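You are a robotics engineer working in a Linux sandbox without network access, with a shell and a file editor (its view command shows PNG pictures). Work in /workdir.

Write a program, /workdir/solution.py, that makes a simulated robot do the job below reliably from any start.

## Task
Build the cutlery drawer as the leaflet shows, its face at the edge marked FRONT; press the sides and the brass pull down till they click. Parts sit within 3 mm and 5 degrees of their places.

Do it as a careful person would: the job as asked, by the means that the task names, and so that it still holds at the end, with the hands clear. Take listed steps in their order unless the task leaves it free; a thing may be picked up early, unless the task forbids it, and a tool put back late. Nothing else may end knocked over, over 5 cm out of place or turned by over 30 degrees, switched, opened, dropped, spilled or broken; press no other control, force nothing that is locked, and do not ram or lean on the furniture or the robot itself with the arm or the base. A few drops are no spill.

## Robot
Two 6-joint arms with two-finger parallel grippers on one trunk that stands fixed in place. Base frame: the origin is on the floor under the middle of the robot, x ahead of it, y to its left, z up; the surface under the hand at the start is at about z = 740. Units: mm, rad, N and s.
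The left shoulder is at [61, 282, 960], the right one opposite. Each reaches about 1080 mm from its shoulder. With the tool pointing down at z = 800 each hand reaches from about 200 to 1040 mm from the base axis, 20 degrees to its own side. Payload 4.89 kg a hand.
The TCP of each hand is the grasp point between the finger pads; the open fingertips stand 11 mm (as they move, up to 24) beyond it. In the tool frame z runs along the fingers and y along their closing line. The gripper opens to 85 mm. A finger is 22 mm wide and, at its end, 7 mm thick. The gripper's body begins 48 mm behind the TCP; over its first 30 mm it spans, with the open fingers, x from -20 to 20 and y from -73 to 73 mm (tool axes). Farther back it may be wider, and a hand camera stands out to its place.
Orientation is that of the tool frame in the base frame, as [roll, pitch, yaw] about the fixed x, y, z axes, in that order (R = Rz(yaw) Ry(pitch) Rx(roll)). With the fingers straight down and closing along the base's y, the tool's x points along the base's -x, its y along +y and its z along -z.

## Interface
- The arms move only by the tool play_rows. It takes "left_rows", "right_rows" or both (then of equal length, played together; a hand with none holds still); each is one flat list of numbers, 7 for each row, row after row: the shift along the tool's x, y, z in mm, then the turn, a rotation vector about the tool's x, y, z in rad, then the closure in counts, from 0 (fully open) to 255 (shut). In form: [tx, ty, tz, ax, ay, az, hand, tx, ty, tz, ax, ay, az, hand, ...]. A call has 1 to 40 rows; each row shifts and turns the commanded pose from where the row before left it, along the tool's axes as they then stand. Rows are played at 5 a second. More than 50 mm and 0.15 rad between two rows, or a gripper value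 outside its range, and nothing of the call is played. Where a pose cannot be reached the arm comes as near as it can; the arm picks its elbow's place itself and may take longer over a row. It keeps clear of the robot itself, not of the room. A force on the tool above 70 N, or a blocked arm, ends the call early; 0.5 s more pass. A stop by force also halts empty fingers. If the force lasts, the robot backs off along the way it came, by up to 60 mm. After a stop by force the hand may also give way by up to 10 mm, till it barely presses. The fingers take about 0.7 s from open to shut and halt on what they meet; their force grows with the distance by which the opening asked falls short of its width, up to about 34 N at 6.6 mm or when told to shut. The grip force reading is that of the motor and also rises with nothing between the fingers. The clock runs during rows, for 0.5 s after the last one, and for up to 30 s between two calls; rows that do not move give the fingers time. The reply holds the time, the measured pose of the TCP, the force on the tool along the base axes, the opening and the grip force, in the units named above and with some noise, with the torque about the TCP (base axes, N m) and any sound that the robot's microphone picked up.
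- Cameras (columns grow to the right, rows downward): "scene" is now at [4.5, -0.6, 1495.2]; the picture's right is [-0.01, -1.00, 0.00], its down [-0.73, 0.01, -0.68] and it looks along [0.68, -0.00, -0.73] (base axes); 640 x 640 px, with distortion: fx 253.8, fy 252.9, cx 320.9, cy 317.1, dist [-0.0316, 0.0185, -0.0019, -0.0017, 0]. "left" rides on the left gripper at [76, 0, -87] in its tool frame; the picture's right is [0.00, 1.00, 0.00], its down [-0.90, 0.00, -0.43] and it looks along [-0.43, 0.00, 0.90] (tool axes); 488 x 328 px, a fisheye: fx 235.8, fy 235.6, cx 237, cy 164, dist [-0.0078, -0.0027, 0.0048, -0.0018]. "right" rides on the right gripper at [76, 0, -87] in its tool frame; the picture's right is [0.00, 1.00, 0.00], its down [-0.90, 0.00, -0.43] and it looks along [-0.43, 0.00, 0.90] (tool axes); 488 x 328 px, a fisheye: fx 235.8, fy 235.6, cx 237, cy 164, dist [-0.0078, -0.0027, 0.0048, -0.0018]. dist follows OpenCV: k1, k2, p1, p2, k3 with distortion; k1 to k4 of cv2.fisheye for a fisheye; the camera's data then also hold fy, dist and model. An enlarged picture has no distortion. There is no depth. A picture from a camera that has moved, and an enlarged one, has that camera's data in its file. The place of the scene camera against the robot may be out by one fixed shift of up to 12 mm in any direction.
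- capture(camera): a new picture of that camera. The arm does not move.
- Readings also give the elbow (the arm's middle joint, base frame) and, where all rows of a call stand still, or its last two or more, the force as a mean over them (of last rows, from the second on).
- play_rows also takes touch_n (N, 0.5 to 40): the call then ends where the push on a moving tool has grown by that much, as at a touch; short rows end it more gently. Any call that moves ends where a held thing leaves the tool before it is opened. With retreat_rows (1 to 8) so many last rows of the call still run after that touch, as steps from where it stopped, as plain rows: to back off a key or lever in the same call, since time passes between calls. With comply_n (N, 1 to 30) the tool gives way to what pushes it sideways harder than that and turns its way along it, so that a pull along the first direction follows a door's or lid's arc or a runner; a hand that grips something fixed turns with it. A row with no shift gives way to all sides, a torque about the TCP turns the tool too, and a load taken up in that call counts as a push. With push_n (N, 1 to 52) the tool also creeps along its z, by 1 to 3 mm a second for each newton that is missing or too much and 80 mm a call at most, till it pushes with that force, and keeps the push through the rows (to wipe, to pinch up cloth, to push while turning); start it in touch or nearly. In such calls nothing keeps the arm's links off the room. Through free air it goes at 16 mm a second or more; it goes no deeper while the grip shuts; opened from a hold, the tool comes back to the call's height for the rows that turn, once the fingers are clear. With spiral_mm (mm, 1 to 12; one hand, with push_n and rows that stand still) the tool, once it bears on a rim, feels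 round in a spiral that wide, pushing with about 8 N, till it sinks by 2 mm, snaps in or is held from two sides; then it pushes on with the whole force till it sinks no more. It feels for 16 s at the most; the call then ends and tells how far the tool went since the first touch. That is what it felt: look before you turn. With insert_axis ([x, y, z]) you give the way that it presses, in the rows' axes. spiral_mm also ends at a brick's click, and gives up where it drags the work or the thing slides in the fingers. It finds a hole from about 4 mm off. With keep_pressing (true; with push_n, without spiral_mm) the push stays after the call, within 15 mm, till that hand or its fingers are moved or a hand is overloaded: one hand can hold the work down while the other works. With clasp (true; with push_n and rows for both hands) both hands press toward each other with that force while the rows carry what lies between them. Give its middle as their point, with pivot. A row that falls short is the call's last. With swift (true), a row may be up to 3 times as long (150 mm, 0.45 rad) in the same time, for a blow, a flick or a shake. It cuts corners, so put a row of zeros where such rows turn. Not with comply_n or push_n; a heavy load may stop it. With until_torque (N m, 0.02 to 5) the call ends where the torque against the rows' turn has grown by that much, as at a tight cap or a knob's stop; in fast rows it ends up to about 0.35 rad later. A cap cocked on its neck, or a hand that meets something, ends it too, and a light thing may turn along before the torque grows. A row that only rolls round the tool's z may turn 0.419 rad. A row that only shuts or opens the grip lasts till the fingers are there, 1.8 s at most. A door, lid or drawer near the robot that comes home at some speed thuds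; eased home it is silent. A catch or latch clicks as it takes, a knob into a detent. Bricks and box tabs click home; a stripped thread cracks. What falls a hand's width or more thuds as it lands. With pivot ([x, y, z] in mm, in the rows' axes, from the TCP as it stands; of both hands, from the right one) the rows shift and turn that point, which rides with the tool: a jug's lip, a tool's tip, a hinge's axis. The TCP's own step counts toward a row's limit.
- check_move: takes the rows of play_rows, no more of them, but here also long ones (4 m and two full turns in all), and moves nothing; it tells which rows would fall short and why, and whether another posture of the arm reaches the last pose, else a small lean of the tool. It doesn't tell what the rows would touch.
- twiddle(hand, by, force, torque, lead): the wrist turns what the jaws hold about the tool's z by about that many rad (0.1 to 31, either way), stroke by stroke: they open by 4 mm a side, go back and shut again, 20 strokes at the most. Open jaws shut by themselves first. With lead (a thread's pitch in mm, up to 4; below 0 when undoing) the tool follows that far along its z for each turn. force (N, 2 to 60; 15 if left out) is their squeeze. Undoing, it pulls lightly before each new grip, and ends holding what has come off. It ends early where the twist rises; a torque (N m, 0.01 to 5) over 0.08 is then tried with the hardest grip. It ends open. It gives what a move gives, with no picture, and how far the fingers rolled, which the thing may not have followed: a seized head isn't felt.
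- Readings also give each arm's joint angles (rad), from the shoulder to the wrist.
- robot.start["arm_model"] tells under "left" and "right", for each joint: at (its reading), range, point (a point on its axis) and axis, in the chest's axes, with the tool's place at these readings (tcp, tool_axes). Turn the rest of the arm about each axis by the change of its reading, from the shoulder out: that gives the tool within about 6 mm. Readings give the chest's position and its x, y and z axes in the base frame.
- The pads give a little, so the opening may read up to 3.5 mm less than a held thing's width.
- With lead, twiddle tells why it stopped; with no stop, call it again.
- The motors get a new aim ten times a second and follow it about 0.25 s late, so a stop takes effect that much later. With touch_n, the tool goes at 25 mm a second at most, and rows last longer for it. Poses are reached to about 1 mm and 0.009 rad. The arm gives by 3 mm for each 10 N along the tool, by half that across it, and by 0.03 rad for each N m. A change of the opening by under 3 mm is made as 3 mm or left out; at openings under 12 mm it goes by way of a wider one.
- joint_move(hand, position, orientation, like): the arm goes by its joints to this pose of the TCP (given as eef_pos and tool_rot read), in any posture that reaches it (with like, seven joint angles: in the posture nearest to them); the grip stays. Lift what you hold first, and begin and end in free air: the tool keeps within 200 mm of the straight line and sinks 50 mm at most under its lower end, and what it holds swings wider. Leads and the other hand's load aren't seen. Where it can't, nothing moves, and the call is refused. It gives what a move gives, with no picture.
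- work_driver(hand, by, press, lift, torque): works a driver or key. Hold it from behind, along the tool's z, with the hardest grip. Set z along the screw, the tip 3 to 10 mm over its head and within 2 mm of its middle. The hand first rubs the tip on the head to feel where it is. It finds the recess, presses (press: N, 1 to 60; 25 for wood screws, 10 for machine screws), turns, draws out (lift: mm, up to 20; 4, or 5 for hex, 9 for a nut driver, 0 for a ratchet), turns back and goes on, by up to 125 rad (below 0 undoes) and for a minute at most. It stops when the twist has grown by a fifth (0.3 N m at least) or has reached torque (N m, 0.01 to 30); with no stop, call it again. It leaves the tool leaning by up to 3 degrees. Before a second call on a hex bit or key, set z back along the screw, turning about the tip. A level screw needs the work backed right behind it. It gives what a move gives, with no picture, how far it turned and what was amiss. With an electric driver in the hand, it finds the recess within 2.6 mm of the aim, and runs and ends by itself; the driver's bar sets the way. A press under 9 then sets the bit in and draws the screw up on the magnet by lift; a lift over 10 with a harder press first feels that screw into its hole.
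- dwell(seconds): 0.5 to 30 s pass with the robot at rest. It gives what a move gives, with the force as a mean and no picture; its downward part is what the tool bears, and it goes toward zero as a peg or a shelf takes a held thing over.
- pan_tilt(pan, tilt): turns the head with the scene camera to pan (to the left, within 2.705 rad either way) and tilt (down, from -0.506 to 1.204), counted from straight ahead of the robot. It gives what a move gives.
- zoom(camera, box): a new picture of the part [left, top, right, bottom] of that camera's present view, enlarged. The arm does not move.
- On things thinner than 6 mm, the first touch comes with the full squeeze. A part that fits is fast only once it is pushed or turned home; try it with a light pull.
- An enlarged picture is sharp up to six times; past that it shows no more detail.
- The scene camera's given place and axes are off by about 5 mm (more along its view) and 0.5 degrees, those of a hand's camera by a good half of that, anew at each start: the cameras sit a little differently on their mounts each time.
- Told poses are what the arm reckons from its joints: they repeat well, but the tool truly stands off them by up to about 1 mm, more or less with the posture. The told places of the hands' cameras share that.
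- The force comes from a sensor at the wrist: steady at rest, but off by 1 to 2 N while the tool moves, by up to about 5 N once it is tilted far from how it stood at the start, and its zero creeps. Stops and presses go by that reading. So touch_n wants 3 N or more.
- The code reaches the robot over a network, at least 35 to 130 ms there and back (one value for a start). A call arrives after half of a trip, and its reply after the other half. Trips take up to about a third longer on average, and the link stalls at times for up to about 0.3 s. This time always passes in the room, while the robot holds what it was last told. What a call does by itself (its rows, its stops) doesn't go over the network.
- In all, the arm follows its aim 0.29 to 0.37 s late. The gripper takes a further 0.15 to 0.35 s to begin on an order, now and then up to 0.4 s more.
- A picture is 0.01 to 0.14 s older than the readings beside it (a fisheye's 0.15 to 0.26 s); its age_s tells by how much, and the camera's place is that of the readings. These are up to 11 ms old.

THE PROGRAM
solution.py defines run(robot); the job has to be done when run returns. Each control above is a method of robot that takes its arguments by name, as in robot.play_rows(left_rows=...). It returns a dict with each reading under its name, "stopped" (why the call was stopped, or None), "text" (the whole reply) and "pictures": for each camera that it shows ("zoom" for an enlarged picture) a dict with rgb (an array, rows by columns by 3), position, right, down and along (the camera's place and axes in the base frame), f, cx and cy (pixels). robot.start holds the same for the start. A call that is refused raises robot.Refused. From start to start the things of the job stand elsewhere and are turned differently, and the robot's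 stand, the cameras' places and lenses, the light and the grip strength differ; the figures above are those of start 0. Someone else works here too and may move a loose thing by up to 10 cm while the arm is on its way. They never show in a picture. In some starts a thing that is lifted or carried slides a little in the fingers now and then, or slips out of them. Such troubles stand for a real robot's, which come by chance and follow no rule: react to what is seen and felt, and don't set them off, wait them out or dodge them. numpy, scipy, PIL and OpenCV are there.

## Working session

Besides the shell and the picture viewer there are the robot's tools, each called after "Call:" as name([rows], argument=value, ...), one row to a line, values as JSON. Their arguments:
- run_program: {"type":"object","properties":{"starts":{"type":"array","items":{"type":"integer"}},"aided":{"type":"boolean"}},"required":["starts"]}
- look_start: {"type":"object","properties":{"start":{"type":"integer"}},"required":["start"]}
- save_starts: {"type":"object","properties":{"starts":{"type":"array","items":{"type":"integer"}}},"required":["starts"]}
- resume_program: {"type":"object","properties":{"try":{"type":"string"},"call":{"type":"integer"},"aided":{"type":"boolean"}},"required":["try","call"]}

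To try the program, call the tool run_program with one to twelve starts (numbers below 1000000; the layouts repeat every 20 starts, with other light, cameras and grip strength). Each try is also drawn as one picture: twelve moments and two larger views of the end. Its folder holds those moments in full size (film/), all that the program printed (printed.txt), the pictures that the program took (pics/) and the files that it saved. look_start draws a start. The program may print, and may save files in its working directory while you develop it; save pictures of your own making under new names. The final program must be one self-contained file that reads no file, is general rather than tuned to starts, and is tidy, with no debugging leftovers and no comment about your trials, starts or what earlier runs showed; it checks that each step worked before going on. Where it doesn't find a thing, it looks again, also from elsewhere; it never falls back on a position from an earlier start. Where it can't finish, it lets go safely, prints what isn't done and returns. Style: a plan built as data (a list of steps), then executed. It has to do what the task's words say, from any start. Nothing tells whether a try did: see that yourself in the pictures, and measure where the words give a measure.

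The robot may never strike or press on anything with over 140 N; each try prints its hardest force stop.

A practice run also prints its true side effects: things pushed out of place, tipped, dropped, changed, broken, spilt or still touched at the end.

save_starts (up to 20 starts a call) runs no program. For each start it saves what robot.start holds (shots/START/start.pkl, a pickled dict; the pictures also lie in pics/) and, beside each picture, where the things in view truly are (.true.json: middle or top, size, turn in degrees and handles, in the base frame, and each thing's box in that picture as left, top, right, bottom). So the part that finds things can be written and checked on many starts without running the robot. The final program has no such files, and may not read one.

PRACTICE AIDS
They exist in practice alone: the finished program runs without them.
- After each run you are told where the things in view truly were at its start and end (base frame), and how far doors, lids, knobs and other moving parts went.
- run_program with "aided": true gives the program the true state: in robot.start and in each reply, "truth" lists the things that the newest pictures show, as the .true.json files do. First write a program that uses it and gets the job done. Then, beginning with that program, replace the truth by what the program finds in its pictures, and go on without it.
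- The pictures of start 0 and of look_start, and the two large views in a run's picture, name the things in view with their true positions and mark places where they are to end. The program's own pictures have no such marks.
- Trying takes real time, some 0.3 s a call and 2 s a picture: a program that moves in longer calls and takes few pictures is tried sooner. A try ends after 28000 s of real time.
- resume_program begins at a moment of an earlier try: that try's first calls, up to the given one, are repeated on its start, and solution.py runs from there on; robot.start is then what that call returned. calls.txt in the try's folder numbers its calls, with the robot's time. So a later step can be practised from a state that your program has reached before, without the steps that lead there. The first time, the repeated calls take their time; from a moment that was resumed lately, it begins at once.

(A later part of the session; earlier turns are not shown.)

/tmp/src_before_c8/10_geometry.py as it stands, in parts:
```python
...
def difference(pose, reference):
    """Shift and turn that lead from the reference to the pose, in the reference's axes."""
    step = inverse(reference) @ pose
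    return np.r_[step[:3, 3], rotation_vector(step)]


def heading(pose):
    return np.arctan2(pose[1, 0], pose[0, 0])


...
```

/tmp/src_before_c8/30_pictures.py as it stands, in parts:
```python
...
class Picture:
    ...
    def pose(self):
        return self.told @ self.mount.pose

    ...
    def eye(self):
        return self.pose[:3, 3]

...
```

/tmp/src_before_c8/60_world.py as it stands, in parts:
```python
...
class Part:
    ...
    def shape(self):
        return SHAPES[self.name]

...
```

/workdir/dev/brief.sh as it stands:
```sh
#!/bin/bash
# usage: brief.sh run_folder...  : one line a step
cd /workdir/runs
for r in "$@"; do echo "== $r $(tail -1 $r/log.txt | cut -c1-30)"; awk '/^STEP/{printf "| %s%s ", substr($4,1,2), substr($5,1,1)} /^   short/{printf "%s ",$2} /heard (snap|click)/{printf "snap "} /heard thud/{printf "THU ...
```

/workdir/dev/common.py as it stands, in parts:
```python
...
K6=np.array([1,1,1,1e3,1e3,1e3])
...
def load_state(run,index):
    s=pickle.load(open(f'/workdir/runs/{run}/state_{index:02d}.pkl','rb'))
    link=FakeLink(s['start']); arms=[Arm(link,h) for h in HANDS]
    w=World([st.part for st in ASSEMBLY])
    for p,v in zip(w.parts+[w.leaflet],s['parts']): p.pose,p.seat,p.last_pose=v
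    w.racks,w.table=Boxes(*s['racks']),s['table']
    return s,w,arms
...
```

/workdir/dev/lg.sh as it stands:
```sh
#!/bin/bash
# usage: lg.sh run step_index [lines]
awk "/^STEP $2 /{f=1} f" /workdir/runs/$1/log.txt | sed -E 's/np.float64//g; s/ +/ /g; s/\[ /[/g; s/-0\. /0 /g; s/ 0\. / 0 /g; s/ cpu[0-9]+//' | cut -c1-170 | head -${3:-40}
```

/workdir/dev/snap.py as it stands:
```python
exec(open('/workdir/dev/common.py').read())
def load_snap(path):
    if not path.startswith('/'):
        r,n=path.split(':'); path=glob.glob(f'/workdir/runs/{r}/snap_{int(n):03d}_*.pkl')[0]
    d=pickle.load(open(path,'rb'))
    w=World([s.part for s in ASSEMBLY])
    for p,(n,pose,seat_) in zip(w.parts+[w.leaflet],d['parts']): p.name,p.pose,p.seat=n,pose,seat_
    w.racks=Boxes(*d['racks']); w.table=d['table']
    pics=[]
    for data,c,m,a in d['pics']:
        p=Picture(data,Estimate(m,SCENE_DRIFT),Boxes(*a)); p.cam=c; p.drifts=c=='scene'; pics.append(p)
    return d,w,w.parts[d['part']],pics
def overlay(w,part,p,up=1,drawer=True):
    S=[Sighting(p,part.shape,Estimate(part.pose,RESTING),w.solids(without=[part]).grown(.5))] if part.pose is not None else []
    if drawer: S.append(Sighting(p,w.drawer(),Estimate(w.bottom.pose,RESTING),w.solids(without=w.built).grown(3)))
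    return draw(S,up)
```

Call:
run_program(starts=[120,131,133,135,136,141,142,144,147,150,154,159])

```text
start 120: the program ran to its end; ended at 852 s after 537 calls; force stops 0; side effects: none; picture: runs/023_start120/film.png
truly, at the start (base frame, mm): drawer bottom middle [842.0, 29.0, 746.0], turned -90.0 degrees; inner front middle [725.0, -295.0, 784.0], turned -90.0 degrees; drawer back middle [770.0, -295.0, 784.0], turned -90.0 degrees; cross divider middle [620.0, -49.0, 762.0], turned 67.0 degrees; long divider middle [815.0, 310.0, 772.0], turned 0.0 degrees; long divider middle [815.0, 348.0, 772.0], turned 0.0 degrees; long divider middle [815.0, 386.0, 772.0], turned 0.0 degrees; short divider middle [769.0, 424.0, 772.0], turned 0.0 degrees; short divider middle [861.0, 424.0, 772.0], turned 0.0 degrees; drawer face middle [832.0, -295.0, 797.0], turned -90.0 degrees; top till middle [1065.0, -342.0, 751.0], turned -63.0 degrees; left drawer side middle [815.0, 269.0, 779.0], turned -90.0 degrees; right drawer side middle [815.0, 225.0, 779.0], turned -90.0 degrees; edge pull middle [960.0, 338.0, 748.0], turned 96.0 degrees
truly, at the end (base frame, mm): drawer bottom middle [703.0, 30.0, 746.0], turned -89.0 degrees; inner front middle [580.0, 28.0, 786.0], turned -89.0 degrees; drawer back middle [826.0, 32.0, 786.0], turned -89.0 degrees; cross divider middle [761.0, 31.0, 774.0], turned 91.0 degrees; long divider middle [670.0, 87.0, 774.0], turned 1.0 degrees; long divider middle [672.0, -29.0, 774.0], turned 1.0 degrees; long divider middle [670.0, 29.0, 774.0], turned 1.0 degrees; short divider middle [792.0, 71.0, 774.0], turned 1.0 degrees; short divider middle [794.0, -7.0, 774.0], turned 1.0 degrees; drawer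 face middle [570.0, 27.0, 790.0], turned -89.0 degrees; top till middle [789.0, 31.0, 808.0], turned -89.0 degrees; left drawer side middle [701.0, 153.0, 782.0], turned -89.0 degrees; right drawer side middle [705.0, -93.0, 782.0], turned -89.0 degrees; edge pull middle [549.0, 27.0, 829.0], turned -89.0 degrees

start 131: the program ran to its end; ended at 825 s after 543 calls; force stops 0; side effects: none; picture: runs/023_start131/film.png
truly, at the start (base frame, mm): drawer bottom middle [701.0, 65.0, 746.0], turned -83.0 degrees; inner front middle [625.0, -245.0, 784.0], turned -90.0 degrees; drawer back middle [670.0, -245.0, 784.0], turned -90.0 degrees; cross divider middle [516.0, -213.0, 762.0], turned -130.0 degrees; long divider middle [715.0, 360.0, 772.0], turned 0.0 degrees; long divider middle [715.0, 398.0, 772.0], turned 0.0 degrees; long divider middle [715.0, 436.0, 772.0], turned 0.0 degrees; short divider middle [669.0, 474.0, 772.0], turned 0.0 degrees; short divider middle [761.0, 474.0, 772.0], turned 0.0 degrees; drawer face middle [732.0, -245.0, 797.0], turned -90.0 degrees; top till middle [961.0, -244.0, 751.0], turned -86.0 degrees; left drawer side middle [715.0, 319.0, 779.0], turned -90.0 degrees; right drawer side middle [715.0, 275.0, 779.0], turned -90.0 degrees; edge pull middle [968.0, 450.0, 748.0], turned -26.0 degrees
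truly, at the end (base frame, mm): drawer bottom middle [648.0, 67.0, 746.0], turned -84.0 degrees; inner front middle [525.0, 53.0, 786.0], turned -84.0 degrees; drawer back middle [770.0, 81.0, 786.0], turned -84.0 degrees; cross divider middle [706.0, 74.0, 774.0], turned -84.0 degrees; long divider middle [610.0, 121.0, 774.0], turned 6.0 degrees; long divider middle [623.0, 6.0, 774.0], turned 6.0 degrees; long divider middle [616.0, 64.0, 774.0], turned 6.0 degrees; short divider middle [734.0, 116.0, 774.0], turned 6.0 degrees; short divider middle [743.0, 39.0, 774.0], turned 6.0 degrees; drawer face middle [515.0, 52.0, 790.0], turned -84.0 degrees; top till middle [736.0, 76.0, 808.0], turned -84.0 degrees; left drawer side middle [634.0, 189.0, 782.0], turned -84.0 degrees; right drawer side middle [661.0, -55.0, 782.0], turned -84.0 degrees; edge pull middle [494.0, 50.0, 829.0], turned -84.0 degrees

start 133: the program ran to its end; ended at 892 s after 567 calls; force stops 0; side effects: none; picture: runs/023_start133/film.png
truly, at the start (base frame, mm): drawer bottom middle [804.0, -12.0, 746.0], turned 84.0 degrees; inner front middle [775.0, -345.0, 784.0], turned -90.0 degrees; drawer back middle [820.0, -345.0, 784.0], turned -90.0 degrees; cross divider middle [651.0, -299.0, 762.0], turned -62.0 degrees; long divider middle [865.0, 260.0, 772.0], turned 0.0 degrees; long divider middle [865.0, 298.0, 772.0], turned 0.0 degrees; long divider middle [865.0, 336.0, 772.0], turned 0.0 degrees; short divider middle [819.0, 374.0, 772.0], turned 0.0 degrees; short divider middle [911.0, 374.0, 772.0], turned 0.0 degrees; drawer face middle [882.0, -345.0, 797.0], turned -90.0 degrees; top till middle [1017.0, -411.0, 751.0], turned 64.0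 degrees; left drawer side middle [865.0, 219.0, 779.0], turned -90.0 degrees; right drawer side middle [865.0, 175.0, 779.0], turned -90.0 degrees; edge pull middle [950.0, 460.0, 748.0], turned -65.0 degrees
truly, at the end (base frame, mm): drawer bottom middle [748.0, -18.0, 746.0], turned 77.0 degrees; inner front middle [868.0, -45.0, 786.0], turned 77.0 degrees; drawer back middle [628.0, 9.0, 786.0], turned 77.0 degrees; cross divider middle [692.0, -6.0, 774.0], turned 77.0 degrees; long divider middle [767.0, -82.0, 774.0], turned -13.0 degrees; long divider middle [780.0, -26.0, 774.0], turned -13.0 degrees; long divider middle [793.0, 31.0, 774.0], turned -13.0 degrees; drawer face middle [879.0, -48.0, 790.0], turned 77.0 degrees; top till middle [663.0, 2.0, 808.0], turned 77.0 degrees; left drawer side middle [720.0, -138.0, 782.0], turned 77.0 degrees; right drawer side middle [776.0, 102.0, 782.0], turned 77.0 degrees; edge pull middle [899.0, -52.0, 829.0], turned 77.0 degrees

start 135: the program ran to its end; ended at 870 s after 544 calls; force stops 0; side effects: none; picture: runs/023_start135/film.png
truly, at the start (base frame, mm): drawer bottom middle [783.0, -29.0, 746.0], turned -100.0 degrees; inner front middle [725.0, -345.0, 784.0], turned -90.0 degrees; drawer back middle [770.0, -345.0, 784.0], turned -90.0 degrees; cross divider middle [617.0, -324.0, 762.0], turned -93.0 degrees; long divider middle [815.0, 260.0, 772.0], turned 0.0 degrees; long divider middle [815.0, 298.0, 772.0], turned 0.0 degrees; long divider middle [815.0, 336.0, 772.0], turned 0.0 degrees; short divider middle [769.0, 374.0, 772.0], turned 0.0 degrees; short divider middle [861.0, 374.0, 772.0], turned 0.0 degrees; drawer face middle [832.0,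 -345.0, 797.0], turned -90.0 degrees; top till middle [986.0, -425.0, 751.0], turned 53.0 degrees; left drawer side middle [815.0, 219.0, 779.0], turned -90.0 degrees; right drawer side middle [815.0, 175.0, 779.0], turned -90.0 degrees; edge pull middle [635.0, 302.0, 748.0], turned -104.0 degrees
truly, at the end (base frame, mm): drawer bottom middle [726.0, -9.0, 746.0], turned -100.0 degrees; inner front middle [604.0, 11.0, 786.0], turned -100.0 degrees; drawer back middle [847.0, -30.0, 786.0], turned -100.0 degrees; cross divider middle [783.0, -19.0, 774.0], turned -100.0 degrees; long divider middle [703.0, 53.0, 774.0], turned -10.0 degrees; long divider middle [694.0, -4.0, 774.0], turned -10.0 degrees; long divider middle [683.0, -61.0, 774.0], turned -10.0 degrees; short divider middle [822.0, 14.0, 774.0], turned -10.0 degrees; short divider middle [809.0, -63.0, 774.0], turned -10.0 degrees; drawer face middle [594.0, 13.0, 790.0], turned -100.0 degrees; top till middle [812.0, -23.0, 808.0], turned 80.0 degrees; left drawer side middle [747.0, 112.0, 782.0], turned -100.0 degrees; right drawer side middle [705.0, -131.0, 782.0], turned -100.0 degrees; edge pull middle [574.0, 16.0, 830.0], turned -100.0 degrees

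start 136: the program ran to its end; ended at 763 s after 502 calls; force stops 0; side effects: none; picture: runs/023_start136/film.png
truly, at the start (base frame, mm): drawer bottom middle [708.0, -55.0, 746.0], turned -87.0 degrees; inner front middle [625.0, -395.0, 784.0], turned -90.0 degrees; drawer back middle [670.0, -395.0, 784.0], turned -90.0 degrees; cross divider middle [580.0, -395.0, 772.0], turned -90.0 degrees; long divider middle [715.0, 210.0, 772.0], turned 0.0 degrees; long divider middle [715.0, 248.0, 772.0], turned 0.0 degrees; long divider middle [715.0, 286.0, 772.0], turned 0.0 degrees; short divider middle [669.0, 324.0, 772.0], turned 0.0 degrees; short divider middle [761.0, 324.0, 772.0], turned 0.0 degrees; drawer face middle [732.0, -395.0, 797.0], turned -90.0 degrees; top till middle [838.0, -354.0, 751.0], turned -110.0 degrees; left drawer side middle [715.0, 169.0, 779.0], turned -90.0 degrees; right drawer side middle [715.0, 125.0, 779.0], turned -90.0 degrees; edge pull middle [775.0, 401.0, 748.0], turned 86.0 degrees
truly, at the end (base frame, mm): drawer bottom middle [641.0, -94.0, 746.0], turned -87.0 degrees; inner front middle [518.0, -101.0, 786.0], turned -87.0 degrees; drawer back middle [764.0, -87.0, 786.0], turned -87.0 degrees; cross divider middle [699.0, -91.0, 774.0], turned -87.0 degrees; long divider middle [606.0, -38.0, 774.0], turned 3.0 degrees; long divider middle [609.0, -96.0, 774.0], turned 3.0 degrees; long divider middle [612.0, -154.0, 774.0], turned 3.0 degrees; short divider middle [730.0, -50.0, 774.0], turned 3.0 degrees; short divider middle [734.0, -128.0, 774.0], turned 3.0 degrees; drawer face middle [508.0, -102.0, 790.0], turned -87.0 degrees; top till middle [729.0, -89.0, 808.0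], turned -87.0 degrees; left drawer side middle [634.0, 29.0, 782.0], turned -87.0 degrees; right drawer side middle [648.0, -217.0, 782.0], turned -87.0 degrees; edge pull middle [486.0, -103.0, 829.0], turned -87.0 degrees

start 141: the program ran to its end; ended at 853 s after 541 calls; force stops 0; side effects: none; picture: runs/023_start141/film.png
truly, at the start (base frame, mm): drawer bottom middle [852.0, 54.0, 746.0], turned 90.0 degrees; inner front middle [775.0, -245.0, 784.0], turned -90.0 degrees; drawer back middle [820.0, -245.0, 784.0], turned -90.0 degrees; cross divider middle [660.0, -167.0, 762.0], turned -74.0 degrees; long divider middle [865.0, 360.0, 772.0], turned 0.0 degrees; long divider middle [865.0, 398.0, 772.0], turned 0.0 degrees; long divider middle [865.0, 436.0, 772.0], turned 0.0 degrees; short divider middle [819.0, 474.0, 772.0], turned 0.0 degrees; short divider middle [911.0, 474.0, 772.0], turned 0.0 degrees; drawer face middle [882.0, -245.0, 797.0], turned -90.0 degrees; top till middle [1107.0, -232.0, 751.0], turned 157.0 degrees; left drawer side middle [865.0, 319.0, 779.0], turned -90.0 degrees; right drawer side middle [865.0, 275.0, 779.0], turned -90.0 degrees; edge pull middle [1070.0, 344.0, 748.0], turned -2.0 degrees
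truly, at the end (base frame, mm): drawer bottom middle [739.0, 54.0, 746.0], turned 89.0 degrees; inner front middle [862.0, 51.0, 786.0], turned 89.0 degrees; drawer back middle [616.0, 55.0, 786.0], turned 89.0 degrees; cross divider middle [681.0, 54.0, 774.0], turned 89.0 degrees; long divider middle [771.0, -5.0, 774.0], turned -1.0 degrees; long divider middle [773.0, 110.0, 774.0], turned -1.0 degrees; long divider middle [772.0, 53.0, 774.0], turned -1.0 degrees; short divider middle [648.0, 16.0, 774.0], turned -1.0 degrees; short divider middle [649.0, 94.0, 774.0], turned -1.0 degrees; drawer face middle [872.0, 50.0, 790.0], turned 89.0 degrees; top till middle [650.0, 55.0, 808.0], turned -91.0 degrees; left drawer side middle [736.0, -69.0, 782.0], turned 89.0 degrees; right drawer side middle [741.0, 176.0, 782.0], turned 89.0 degrees; edge pull middle [894.0, 50.0, 829.0], turned 89.0 degrees

start 142: the program ran to its end; ended at 842 s after 517 calls; force stops 0; side effects: none; picture: runs/023_start142/film.png
truly, at the start (base frame, mm): drawer bottom middle [630.0, -107.0, 746.0], turned -8.0 degrees; inner front middle [675.0, -445.0, 784.0], turned -90.0 degrees; drawer back middle [720.0, -445.0, 784.0], turned -90.0 degrees; cross divider middle [546.0, -435.0, 762.0], turned 107.0 degrees; long divider middle [765.0, 160.0, 772.0], turned 0.0 degrees; long divider middle [765.0, 198.0, 772.0], turned 0.0 degrees; long divider middle [765.0, 236.0, 772.0], turned 0.0 degrees; short divider middle [719.0, 274.0, 772.0], turned 0.0 degrees; short divider middle [811.0, 274.0, 772.0], turned 0.0 degrees; drawer face middle [782.0, -445.0, 797.0], turned -90.0 degrees; top till middle [1009.0, -401.0, 751.0], turned -19.0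 degrees; left drawer side middle [765.0, 119.0, 779.0], turned -90.0 degrees; right drawer side middle [765.0, 75.0, 779.0], turned -90.0 degrees; edge pull middle [863.0, -85.0, 748.0], turned -108.0 degrees
truly, at the end (base frame, mm): drawer bottom middle [632.0, -106.0, 746.0], turned -8.0 degrees; inner front middle [614.0, -228.0, 786.0], turned -9.0 degrees; drawer back middle [650.0, 15.0, 786.0], turned -9.0 degrees; cross divider middle [640.0, -49.0, 774.0], turned -8.0 degrees; long divider middle [570.0, -130.0, 774.0], turned -98.0 degrees; long divider middle [685.0, -147.0, 774.0], turned -98.0 degrees; long divider middle [627.0, -139.0, 774.0], turned -98.0 degrees; short divider middle [607.0, -11.0, 774.0], turned -98.0 degrees; short divider middle [683.0, -23.0, 774.0], turned -99.0 degrees; drawer face middle [562.0, -378.0, 774.0], turned -29.0 degrees; top till middle [1009.0, -401.0, 751.0], turned -19.0 degrees; left drawer side middle [510.0, -88.0, 781.0], turned -8.0 degrees; right drawer side middle [754.0, -124.0, 781.0], turned -8.0 degrees; edge pull middle [863.0, -85.0, 748.0], turned -108.0 degrees
Given up: no hand can take the face to its seat. Not done: building in the face, building in the pull, building in the till, making sure of the catches.

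start 144: the program ran to its end; ended at 856 s after 514 calls; force stops 0; side effects: none; picture: runs/023_start144/film.png
truly, at the start (base frame, mm): drawer bottom middle [834.0, -102.0, 746.0], turned -92.0 degrees; inner front middle [775.0, -445.0, 784.0], turned -90.0 degrees; drawer back middle [820.0, -445.0, 784.0], turned -90.0 degrees; cross divider middle [864.0, -257.0, 762.0], turned -4.0 degrees; long divider middle [865.0, 160.0, 772.0], turned 0.0 degrees; long divider middle [865.0, 198.0, 772.0], turned 0.0 degrees; long divider middle [865.0, 236.0, 772.0], turned 0.0 degrees; short divider middle [819.0, 274.0, 772.0], turned 0.0 degrees; short divider middle [911.0, 274.0, 772.0], turned 0.0 degrees; drawer face middle [936.0, -435.0, 787.0], turned 93.0 degrees; top till middle [1025.0, -521.0, 751.0], turned -87.0 degrees; left drawer side middle [865.0, 119.0, 779.0], turned -90.0 degrees; right drawer side middle [865.0, 75.0, 779.0], turned -90.0 degrees; edge pull middle [873.0, 357.0, 748.0], turned 84.0 degrees
truly, at the end (base frame, mm): drawer bottom middle [748.0, -109.0, 746.0], turned -98.0 degrees; inner front middle [626.0, -91.0, 786.0], turned -98.0 degrees; drawer back middle [870.0, -126.0, 786.0], turned -98.0 degrees; cross divider middle [806.0, -116.0, 774.0], turned -98.0 degrees; long divider middle [725.0, -47.0, 774.0], turned -8.0 degrees; long divider middle [717.0, -104.0, 774.0], turned -8.0 degrees; long divider middle [708.0, -162.0, 774.0], turned -8.0 degrees; short divider middle [843.0, -82.0, 774.0], turned -8.0 degrees; short divider middle [833.0, -160.0, 774.0], turned -8.0 degrees; drawer face middle [616.0, -89.0, 790.0], turned -98.0 degrees; top till middle [836.0, -121.0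, 808.0], turned -98.0 degrees; left drawer side middle [765.0, 13.0, 782.0], turned -98.0 degrees; right drawer side middle [731.0, -230.0, 782.0], turned -98.0 degrees; edge pull middle [595.0, -86.0, 829.0], turned -98.0 degrees

start 147: the program ran to its end; ended at 1274 s after 449 calls; force stops 0; side effects: none; picture: runs/023_start147/film.png
truly, at the start (base frame, mm): drawer bottom middle [609.0, 91.0, 746.0], turned -90.0 degrees; inner front middle [625.0, -245.0, 784.0], turned -90.0 degrees; drawer back middle [670.0, -245.0, 784.0], turned -90.0 degrees; cross divider middle [599.0, -78.0, 762.0], turned -169.0 degrees; long divider middle [715.0, 360.0, 772.0], turned 0.0 degrees; long divider middle [715.0, 398.0, 772.0], turned 0.0 degrees; long divider middle [715.0, 436.0, 772.0], turned 0.0 degrees; short divider middle [669.0, 474.0, 772.0], turned 0.0 degrees; short divider middle [761.0, 474.0, 772.0], turned 0.0 degrees; drawer face middle [732.0, -245.0, 797.0], turned -90.0 degrees; top till middle [832.0, -288.0, 751.0], turned 90.0 degrees; left drawer side middle [715.0, 319.0, 779.0], turned -90.0 degrees; right drawer side middle [715.0, 275.0, 779.0], turned -90.0 degrees; edge pull middle [838.0, 11.0, 748.0], turned 152.0 degrees
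truly, at the end (base frame, mm): drawer bottom middle [602.0, 131.0, 746.0], turned -90.0 degrees; inner front middle [625.0, -245.0, 784.0], turned -90.0 degrees; drawer back middle [670.0, -245.0, 784.0], turned -90.0 degrees; cross divider middle [539.0, -343.0, 762.0], turned 101.0 degrees; long divider middle [715.0, 360.0, 772.0], turned 0.0 degrees; long divider middle [715.0, 398.0, 772.0], turned 0.0 degrees; long divider middle [715.0, 436.0, 772.0], turned 0.0 degrees; short divider middle [669.0, 474.0, 772.0], turned 0.0 degrees; short divider middle [761.0, 474.0, 772.0], turned 0.0 degrees; drawer face middle [732.0, -245.0, 797.0], turned -90.0 degrees; top till middle [832.0, -288.0, 751.0], turned 90.0 degrees; left drawer side middle [715.0, 319.0, 779.0], turned -90.0 degrees; right drawer side middle [715.0, 275.0, 779.0], turned -90.0 degrees; edge pull middle [838.0, 11.0, 748.0], turned 152.0 degrees
Given up: the word FRONT isn't to be seen. Not done: laying out the bottom, building in the left side, building in the right side, building in the inner front, building in the back, building in the cross divider, building in the long divider, building in the long divider, building in the long divider, building in the short divider, building in the short divider, building in the face, building in the pull, building in the till, making sure of the catches.

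start 150: the program ran to its end; ended at 757 s after 480 calls; force stops 0; side effects: none; picture: runs/023_start150/film.png
truly, at the start (base frame, mm): drawer bottom middle [736.0, 31.0, 746.0], turned 93.0 degrees; inner front middle [625.0, -295.0, 784.0], turned -90.0 degrees; drawer back middle [670.0, -295.0, 784.0], turned -90.0 degrees; cross divider middle [508.0, -86.0, 762.0], turned 63.0 degrees; long divider middle [715.0, 310.0, 772.0], turned 0.0 degrees; long divider middle [715.0, 348.0, 772.0], turned 0.0 degrees; long divider middle [715.0, 386.0, 772.0], turned 0.0 degrees; short divider middle [669.0, 424.0, 772.0], turned 0.0 degrees; short divider middle [761.0, 424.0, 772.0], turned 0.0 degrees; drawer face middle [732.0, -295.0, 797.0], turned -90.0 degrees; top till middle [864.0, -386.0, 751.0], turned -105.0 degrees; left drawer side middle [715.0, 269.0, 779.0], turned -90.0 degrees; right drawer side middle [715.0, 225.0, 779.0], turned -90.0 degrees; edge pull middle [973.0, 335.0, 748.0], turned -147.0 degrees
truly, at the end (base frame, mm): drawer bottom middle [646.0, 7.0, 746.0], turned 89.0 degrees; inner front middle [770.0, 4.0, 786.0], turned 89.0 degrees; drawer back middle [523.0, 8.0, 786.0], turned 89.0 degrees; cross divider middle [589.0, 7.0, 774.0], turned 89.0 degrees; long divider middle [678.0, -52.0, 774.0], turned -1.0 degrees; long divider middle [680.0, 64.0, 774.0], turned -1.0 degrees; long divider middle [679.0, 6.0, 774.0], turned -1.0 degrees; short divider middle [556.0, -32.0, 774.0], turned -1.0 degrees; short divider middle [557.0, 47.0, 774.0], turned 0.0 degrees; drawer face middle [780.0, 4.0, 790.0], turned 89.0 degrees; top till middle [559.0, 8.0, 808.0], turned -92.0 degrees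; left drawer side middle [644.0, -116.0, 782.0], turned 89.0 degrees; right drawer side middle [648.0, 130.0, 782.0], turned 89.0 degrees; edge pull middle [801.0, 4.0, 829.0], turned 89.0 degrees

start 154: the program ran to its end; ended at 815 s after 534 calls; force stops 0; side effects: none; picture: runs/023_start154/film.png
truly, at the start (base frame, mm): drawer bottom middle [754.0, -78.0, 746.0], turned -95.0 degrees; inner front middle [725.0, -395.0, 784.0], turned -90.0 degrees; drawer back middle [770.0, -395.0, 784.0], turned -90.0 degrees; cross divider middle [611.0, -333.0, 746.0], turned 103.0 degrees; long divider middle [815.0, 210.0, 772.0], turned 0.0 degrees; long divider middle [815.0, 248.0, 772.0], turned 0.0 degrees; long divider middle [815.0, 286.0, 772.0], turned 0.0 degrees; short divider middle [769.0, 324.0, 772.0], turned 0.0 degrees; short divider middle [861.0, 324.0, 772.0], turned 0.0 degrees; drawer face middle [832.0, -395.0, 797.0], turned -90.0 degrees; top till middle [928.0, -402.0, 751.0], turned -81.0 degrees; left drawer side middle [815.0, 169.0, 779.0], turned -90.0 degrees; right drawer side middle [815.0, 125.0, 779.0], turned -90.0 degrees; edge pull middle [1039.0, 317.0, 748.0], turned -20.0 degrees
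truly, at the end (base frame, mm): drawer bottom middle [715.0, -55.0, 746.0], turned -92.0 degrees; inner front middle [591.0, -52.0, 786.0], turned -92.0 degrees; drawer back middle [838.0, -58.0, 786.0], turned -92.0 degrees; cross divider middle [773.0, -56.0, 774.0], turned 88.0 degrees; long divider middle [685.0, 4.0, 774.0], turned -1.0 degrees; long divider middle [681.0, -112.0, 774.0], turned -1.0 degrees; long divider middle [683.0, -54.0, 774.0], turned -2.0 degrees; short divider middle [807.0, -18.0, 774.0], turned -1.0 degrees; short divider middle [805.0, -96.0, 774.0], turned -1.0 degrees; drawer face middle [581.0, -52.0, 790.0], turned -92.0 degrees; top till middle [803.0, -57.0, 808.0], turned -91.0 degrees; left drawer side middle [718.0, 68.0, 782.0], turned -92.0 degrees; right drawer side middle [711.0, -178.0, 782.0], turned -92.0 degrees; edge pull middle [560.0, -51.0, 829.0], turned -92.0 degrees

start 159: the program ran to its end; ended at 1479 s after 946 calls; force stops 0; side effects: none; picture: runs/023_start159/film.png
truly, at the start (base frame, mm): drawer bottom middle [733.0, 29.0, 746.0], turned -175.0 degrees; inner front middle [625.0, -295.0, 784.0], turned -90.0 degrees; drawer back middle [670.0, -295.0, 784.0], turned -90.0 degrees; cross divider middle [518.0, -118.0, 762.0], turned -121.0 degrees; long divider middle [715.0, 310.0, 772.0], turned 0.0 degrees; long divider middle [715.0, 348.0, 772.0], turned 0.0 degrees; long divider middle [715.0, 386.0, 772.0], turned 0.0 degrees; short divider middle [669.0, 424.0, 772.0], turned 0.0 degrees; short divider middle [761.0, 424.0, 772.0], turned 0.0 degrees; drawer face middle [732.0, -295.0, 797.0], turned -90.0 degrees; top till middle [926.0, -271.0,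 751.0], turned 26.0 degrees; left drawer side middle [715.0, 269.0, 779.0], turned -90.0 degrees; right drawer side middle [715.0, 225.0, 779.0], turned -90.0 degrees; edge pull middle [958.0, 444.0, 748.0], turned 11.0 degrees
truly, at the end (base frame, mm): drawer bottom middle [682.0, -4.0, 746.0], turned 178.0 degrees; inner front middle [687.0, 119.0, 786.0], turned 178.0 degrees; drawer back middle [677.0, -127.0, 786.0], turned 178.0 degrees; cross divider middle [679.0, -63.0, 774.0], turned 178.0 degrees; long divider middle [741.0, 26.0, 774.0], turned -92.0 degrees; long divider middle [625.0, 30.0, 774.0], turned -92.0 degrees; long divider middle [683.0, 27.0, 774.0], turned -93.0 degrees; short divider middle [717.0, -97.0, 774.0], turned -92.0 degrees; short divider middle [639.0, -94.0, 774.0], turned -92.0 degrees; drawer face middle [688.0, 130.0, 790.0], turned 178.0 degrees; top till middle [678.0, -93.0, 808.0], turned -3.0 degrees; left drawer side middle [805.0, -9.0, 782.0], turned 178.0 degrees; right drawer side middle [559.0, 1.0, 782.0], turned 178.0 degrees; edge pull middle [689.0, 151.0, 829.0], turned 178.0 degrees
```

```bash
cd /workdir; bash dev/brief.sh $(cd runs; ls -d 023_*) | cut -c1-620
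```

```text
== 023_start120 end 852 537 cpu 92.159855094
|  |  set_down drag | les 12.3 2.2 press snap | ris 1.2 press snap | inf -0.0 | ba 0.0 | crd <the cross divider slipped out of the left hand> find hand_over 0.2 | lod 0.2 | lod -0.4 | lod -0.4 | shd -0.8 | shd -0.5 | fa -0.5 | pu 0.7 press snap | ti -0.5 |  |  
== 023_start131 end 825 543 cpu 80.17086875
|  |  set_down drag | les 1.9 press snap | ris 1.8 press snap | inf -0.2 | ba 66.2 65.6 68.6 0.3 | crd -0.3 | lod 0.2 | lod 0.8 | lod 44.1 -0.3 | shd 0.3 | shd 0.5 | fa -0.6 | pu 1.0 press snap | ti -0.5 |  |  
== 023_start133 end 892 567 cpu 76.80351578
|  |  drag | les 8.7 8.3 1.2 press snap | ris hand_over <the right side slipped out of the left hand> find hand_over 1.6 press snap | inf -0.1 | ba -0.4 | crd 0.1 | lod 0.1 | lod 0.2 | lod -0.0 | shd 40.7 0.2 | shd 11.1 <the short divider slipped out of the left hand> find | fa -0.3 | pu set_down 1.0 press snap | ti -0.6 |  |  
== 023_start135 end 870 544 cpu 70.532085976
|  |  drag | les 1.5 press snap | ris 1.9 press snap | inf -0.1 | ba 0.1 | crd 0.0 | lod 64.8 0.1 | lod 1.6 | lod -0.9 | shd -0.2 | shd 40.9 0.6 | fa -0.6 | pu 0.4 press snap | ti <the till slipped out of the right hand> find <the till slipped out of the right hand> find -0.7 |  |  
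== 023_start136 end 763 502 cpu 81.021587121
|  |  drag | les 1.4 press snap | ris 1.8 press snap FORCE FORCE | inf -0.3 | ba 0.1 | crd -0.2 | lod 63.9 -0.2 | lod 0.3 | lod 0.6 | shd 0.2 | shd 0.5 | fa -0.5 | pu 0.8 press snap | ti -0.5 |  |  
== 023_start141 end 853 541 cpu 68.511108507
|  |  set_down drag | les 1.7 press snap | ris hand_over 1.8 press snap | inf 0.4 | ba -0.0 | crd -0.2 | lod 0.1 | lod 0.4 | lod 3.2 | shd -0.4 | shd <the short divider isn't where it was> find -0.5 | fa -0.3 | pu drag find set_down 1.1 press snap | ti -0.2 |  |  
== 023_start142 end 842 517 cpu 193.750861135
|  |  | les 2.0 press snap | ris 1.2 press snap | inf 44.8 4.4 | ba 65.2 -0.3 | crd THUD <the cross divider slipped out of the right hand> find hand_over FORCE FORCE 36.3 snap 1.0 | lod 0.3 | lod 0.3 | lod -0.0 | shd -0.2 | shd 0.3 | fa <the face slipped out of the right hand> find <no hand can take the face to its seat> find <no hand can take the face to its seat> find <no hand can take the face to its seat> find <no hand can take the face to its seat> find <no hand can take the face to its seat> find <no hand can take the face to its seat> find <no hand can take the face to its seat> find <no hand can take the 
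== 023_start144 end 856 514 cpu 94.806062489
|  |  set_down drag | les 1.5 press snap | ris 1.8 press snap | inf -0.0 | ba 0.1 | crd -0.1 | lod 0.1 | lod 0.3 | lod 0.0 | shd -0.3 | shd 0.1 | fa -0.3 | pu 0.7 press snap | ti -0.6 |  |  
== 023_start147 end 1274 449 cpu 615.47937325
|  |  set_down drag <the word FRONT isn't to be seen> drag <the word FRONT isn't to be seen> <the word FRONT isn't to be seen> <the word FRONT isn't to be seen> <the word FRONT isn't to be seen> <the word FRONT isn't to be seen> <the word FRONT isn't to be seen> <the word FRONT isn't to be seen> <the word FRONT isn't to be seen> <the word FRONT isn't to be seen> <the word FRONT isn't to be seen> <the word FRONT isn't to be seen> |  
== 023_start150 end 757 480 cpu 65.376601632
|  |  set_down drag | les 1.6 press snap | ris 1.1 press snap | inf -0.4 | ba -0.1 | crd 0.0 | lod -0.4 | lod -0.6 | lod -0.1 | shd 0.5 | shd 0.4 | fa 0.0 | pu 1.2 press snap | ti -0.3 |  |  
== 023_start154 end 815 534 cpu 94.827231138
|  |  set_down drag | les 1.6 press snap | ris 2.0 press snap | inf -0.1 | ba 64.9 0.2 | crd hand_over 63.9 -0.0 | lod 0.0 | lod -0.2 | lod -0.1 | shd 0.2 | shd 0.1 | fa -0.6 | pu -0.1 press snap | ti -0.4 |  |  
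== 023_start159 end 1479 946 cpu 125.854425955
|  |  set_down drag | les <the left side slipped out of the left hand> find press snap | ris <the right side slipped out of the left hand> find hand_over 1.3 press snap | inf 0.0 | ba 0.5 | crd 64.5 0.0 | lod -0.4 | lod -0.1 | lod -0.7 | shd -0.4 | shd -0.4 | fa -0.5 | pu set_down 2.4 press press press press press press press press <the pull doesn't go home> press press press press press press press press 1.0 press press press press press press press press <the pull doesn't go home> find press press press press press press press press 1.4 press press snap | ti -0.7 |  |  
```

```bash
cd /workdir && bash dev/lg.sh 023_start147 1 24; ls runs/023_start147/pics | grep png | sed -n 14,40p | tr '\n' ' '; grep -n -B3 -A3 -E "force on the tool|blocked" runs/023_start136/log.txt | cut -c1-170
```

```text
STEP 1 #361 
[1110s #361] prepare
site [0. -20.]
[1110s #361] park cross divider
[1110s #361] pick cross divider
 scores ((0.72), (0.72))
 confirm [-1.2 1. -4.1 9.2 34. -5.7] err None
 scores ((0.75), (0.7))
 confirm [-2.3 0.6 2.6 32.2 19.9 -0.9] err None
[1146s #373] set_down right 
 part 0.42 [-1.8 -0.4 -9.7 0 -38.8 0.3] err None
[1158s #381] drag bottom 
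 drawer 0.58
SETBACK the word FRONT isn't to be seen
[1183s #394] get_clear
[1183s #394] prepare
site [-12. 60.]
[1183s #394] drag bottom 
 drawer 0.55
SETBACK the word FRONT isn't to be seen
[1200s #403] get_clear
[1200s #403] get_clear
[1204s #404] prepare
 drawer 0.55
023_right.png 026_right.png 033_left.png 038_right.png 041_right.png 042_zoom.png 043_zoom.png 046_right.png 047_zoom.png 048_zoom.png 054_left.png 055_zoom.png 056_zoom.png 060_right.png 061_zoom.png 062_zoom.png 065_right.png 066_zoom.png 067_zoom.png 069_right.png 070_zoom.png 071_zoom.png 076_left.png 077_zoom.png 078_zoom.png 084_right.png 085_zoom.png 67-   short 1.8 (0, 0)
68-[248s #131 cpu54] secure right side right side
69-[248s #131 cpu54] press right side  
70:   call 134 play_rows | stopped in row 6 (right hand): the force on the tool changed by as much as was asked; the  | heard snap
71:stopped in row 6 (right hand): the force on the tool changed by as much as was asked; the commanded pose now lies on the row's line, as far along as the tool got
72-   pressing [0. 0. 0.] [0. 0. 0.] [0.4 0.  0.2] wanted [ 0.   -0.06 20.2 ]
73-   pressing [ 0.3  0.4 -0.8] [ 0.14  0.   -5.2 ] [-1.7 -0.5 10.3] wanted [ 0.01 -0.09 30.3 ]
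74-   pressing [ 0.3  0.4 -0.8] [ -0.35  -0.1  -10.4 ] [-4.  -1.3 21. ] wanted [ 0.01 -0.12 41.  ]
```

```bash
cd /workdir && bash dev/lg.sh 023_start147 0 60 | grep -v '^ at' | cut -c1-110 | head -40; python3 - <<'EOF'
import cv2,glob,numpy as np
fs=sorted(glob.glob('/workdir/runs/023_start147/pics/*.png')); print(len(fs),[f.split('/')[-1] for f in fs[:16]],[f.split('/')[-1] for f in fs[-5:]])
ims=[cv2.imread(f) for f in (fs[3],fs[6],fs[9],fs[12],fs[13],fs[-1])]
ims=[cv2.resize(i,(int(i.shape[1]*480/i.shape[0]),480),interpolation=cv2.INTER_AREA) for i in ims]
rows=[np.hstack(ims[:3]),np.hstack(ims[3:])]; W=max(r.shape[1] for r in rows)
cv2.imwrite('/workdir/pics/v.png',np.vstack([np.pad(r,((0,0),(0,W-r.shape[1]),(0,0))) for r in rows]))
EOF
```

```text
STEP 0 #0 
[0s #0] survey
[53s #30] look_for inner front 
 found [None, None, None]
 found [None, None, ((0.53), 247)]
 found [None, None, ((0.5), 309)]
 found [None, None, ((0.49), 389)]
[126s #49] look_for face 
 found [None, ((0.54), 160), ((0.56), 157)]
 found [None, ((0.34), 18), ((0.5), 232)]
 found [None, ((0.34), 26), ((0.46), 282)]
 found [None, ((0.36), 83), ((0.46), 391)]
[202s #70] look_for till 
 found [((0.46), 109), ((0.48), 112), ((0.59), 197)]
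 found [((0.41), 121), ((0.46), 204), ((0.61), 430)]
[232s #78] look_for right side 
 found [None, ((0.57), 159), ((0.6), 151)]
 found [None, ((0.45), 170), ((0.38), 58)]
 found [None, ((0.5), 308), ((0.48), 305)]
 found [None, ((0.44), 293), ((0.48), 405)]
[306s #102] look_for left side 
 found [((0.56), 158), ((0.57), 170), ((0.49), 99)]
 found [((0.47), 212), ((0.53), 287), ((0.31), -33)]
 found [((0.41), 179), ((0.5), 381), ((0.5), 389)]
 found [((0.44), 297), ((0.46), 364), ((0.46), 400)]
[381s #124] look_for cross divider 
 found [((0.69), 212), ((0.54), 119), ((0.74), 241)]
[412s #130] look_for long divider 
 found [((0.6), 105), ((0.58), 98), ((0.69), 154)]
 found [((0.47), 116), ((0.48), 116), ((0.6), 210)]
 found [((0.45), 141), ((0.5), 212), ((0.58), 293)]
 found [((0.46), 199), ((0.49), 249), ((0.53), 314)]
[460s #149] look_for long divider 
 found [((0.6), 104), ((0.61), 118), ((0.79), 202)]
[477s #153] look_for long divider 
 found [((0.63), 112), ((0.62), 105), ((0.66), 122)]
223 ['000_left.png', '000_right.png', '000_scene.png', '004_zoom.png', '005_zoom.png', '006_zoom.png', '007_zoom.png', '008_zoom.png', '009_zoom.png', '012_left.png', '014_left.png', '017_left.png', '021_right.png', '023_right.png', '026_right.png', '033_left.png'] ['478_left.png', '480_left.png', '486_left.png', '488_left.png', '490_left.png']
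```

View /workdir/pics/v.png

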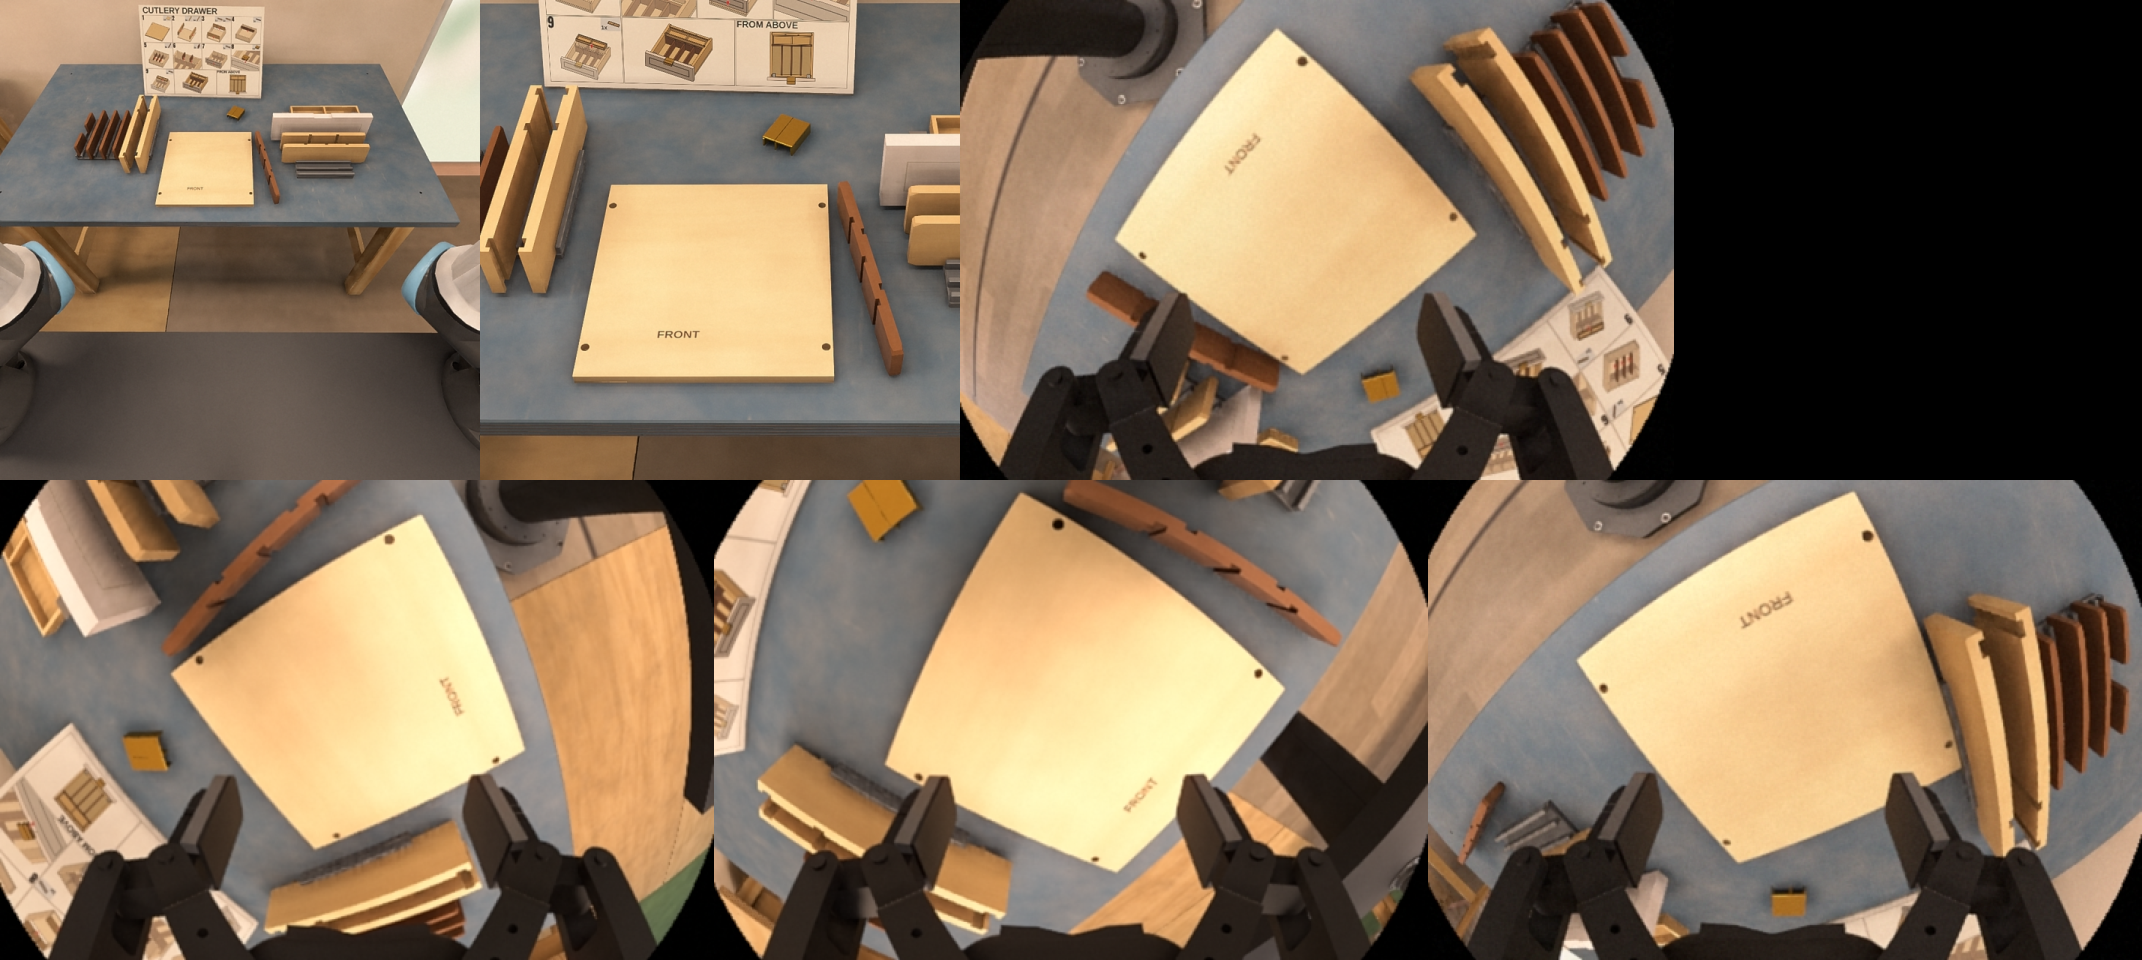

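```bash
cd /workdir && export OMP_NUM_THREADS=1 OPENBLAS_NUM_THREADS=1; cat dev/t_cal2.py | head -50; python3 - <<'EOF'
exec(open('/workdir/dev/snap.py').read())
s,w,arms=load_state('023_start147',1); print(w.bottom.pose[:3,3],np.degrees(heading(w.bottom.pose)))
for k,m in s['mounts'].items(): print(k,difference(m,np.eye(4))*K6)
EOF
```

```text
__name__='x'
exec(open('/workdir/dev/t_cal.py').read())
def calib(raws,bottom,spread):
    mounts={h:Estimate(np.eye(4),HAND_MOUNT) for h in HANDS}
    pics=[Picture(j,mounts[c],gripper_boxes(85).at(tool_of(j))) for c,j in raws]
    e=Estimate(bottom,(15,15,.3,.001,.001,.05))
    near=[Sighting(p,SHAPES['bottom'],e,Boxes()) for p in pics]
    if spread is None: fit(near,[e,*mounts.values()],(8,4,2,1))
    else:
        fit(near,[e,*mounts.values()],(8,4))
        for s_ in near: s_.estimate=Estimate(e.pose,spread)
        fit(near,[*(s_.estimate for s_ in near),*mounts.values()],(4,2,1))
    return mounts
V=[None,(.5,.5,.5,.0005,.0005,.001),(1,1,.7,.001,.001,.002),(1.5,1.5,1,.0005,.0005,.001)]
R=[]
for run in sys.argv[1:]:
    s,w,arms=load_state(run,1); raws=cal_pics(run)
    ms=[calib(raws,w.bottom.pose,v) for v in V]
    ref={h:[] for h in HANDS}
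    for f in sorted(glob.glob(f'/workdir/runs/{run}/snap_*measure.pkl'))[::2]:
        d,w2,part,pics=load_snap(f); p=pics[0]
        if len(w2.built)<4 or np.linalg.norm(part.pose[:2,3]-w2.bottom.pose[:2,3])>200 or len(ref[p.cam])>4: continue
        m=Estimate(s['mounts'][p.cam],(8,8,8,.03,.03,.03)); p.mount=m
        sh,kn=w2.drawer(),w2.solids(without=w2.built).grown(3)
        fit([Sighting(p,sh,Estimate(lying(w2.bottom.pose),SLIDING),kn)],[m],(5,3,1.5,.8))
        ref[p.cam].append(difference(m.pose,np.eye(4)))
    for h in HANDS:
        if len(ref[h])<2: continue
        r=np.median(ref[h],0); es=[(difference(m[h].pose,np.eye(4))-r)*K6 for m in ms]; R.append(es)
        print(run[-3:],h[0],'ref',(r*K6).round(1),'scat',(np.std(ref[h],0)*K6).round(1)[3:],*[e.round(1)[3:] for e in es],flush=True)
print(np.sqrt((np.array(R)**2).mean(0)))
[609.48 100.49 746.05] -179.64461336466226
left [ 0.09  0.8   8.9  -0.78  0.35 -3.82]
right [-1.91 -1.05  8.   -1.13 -1.1  -0.94]
scene [ -4.87 -72.18   1.29 -85.7    1.2   -0.26]
```

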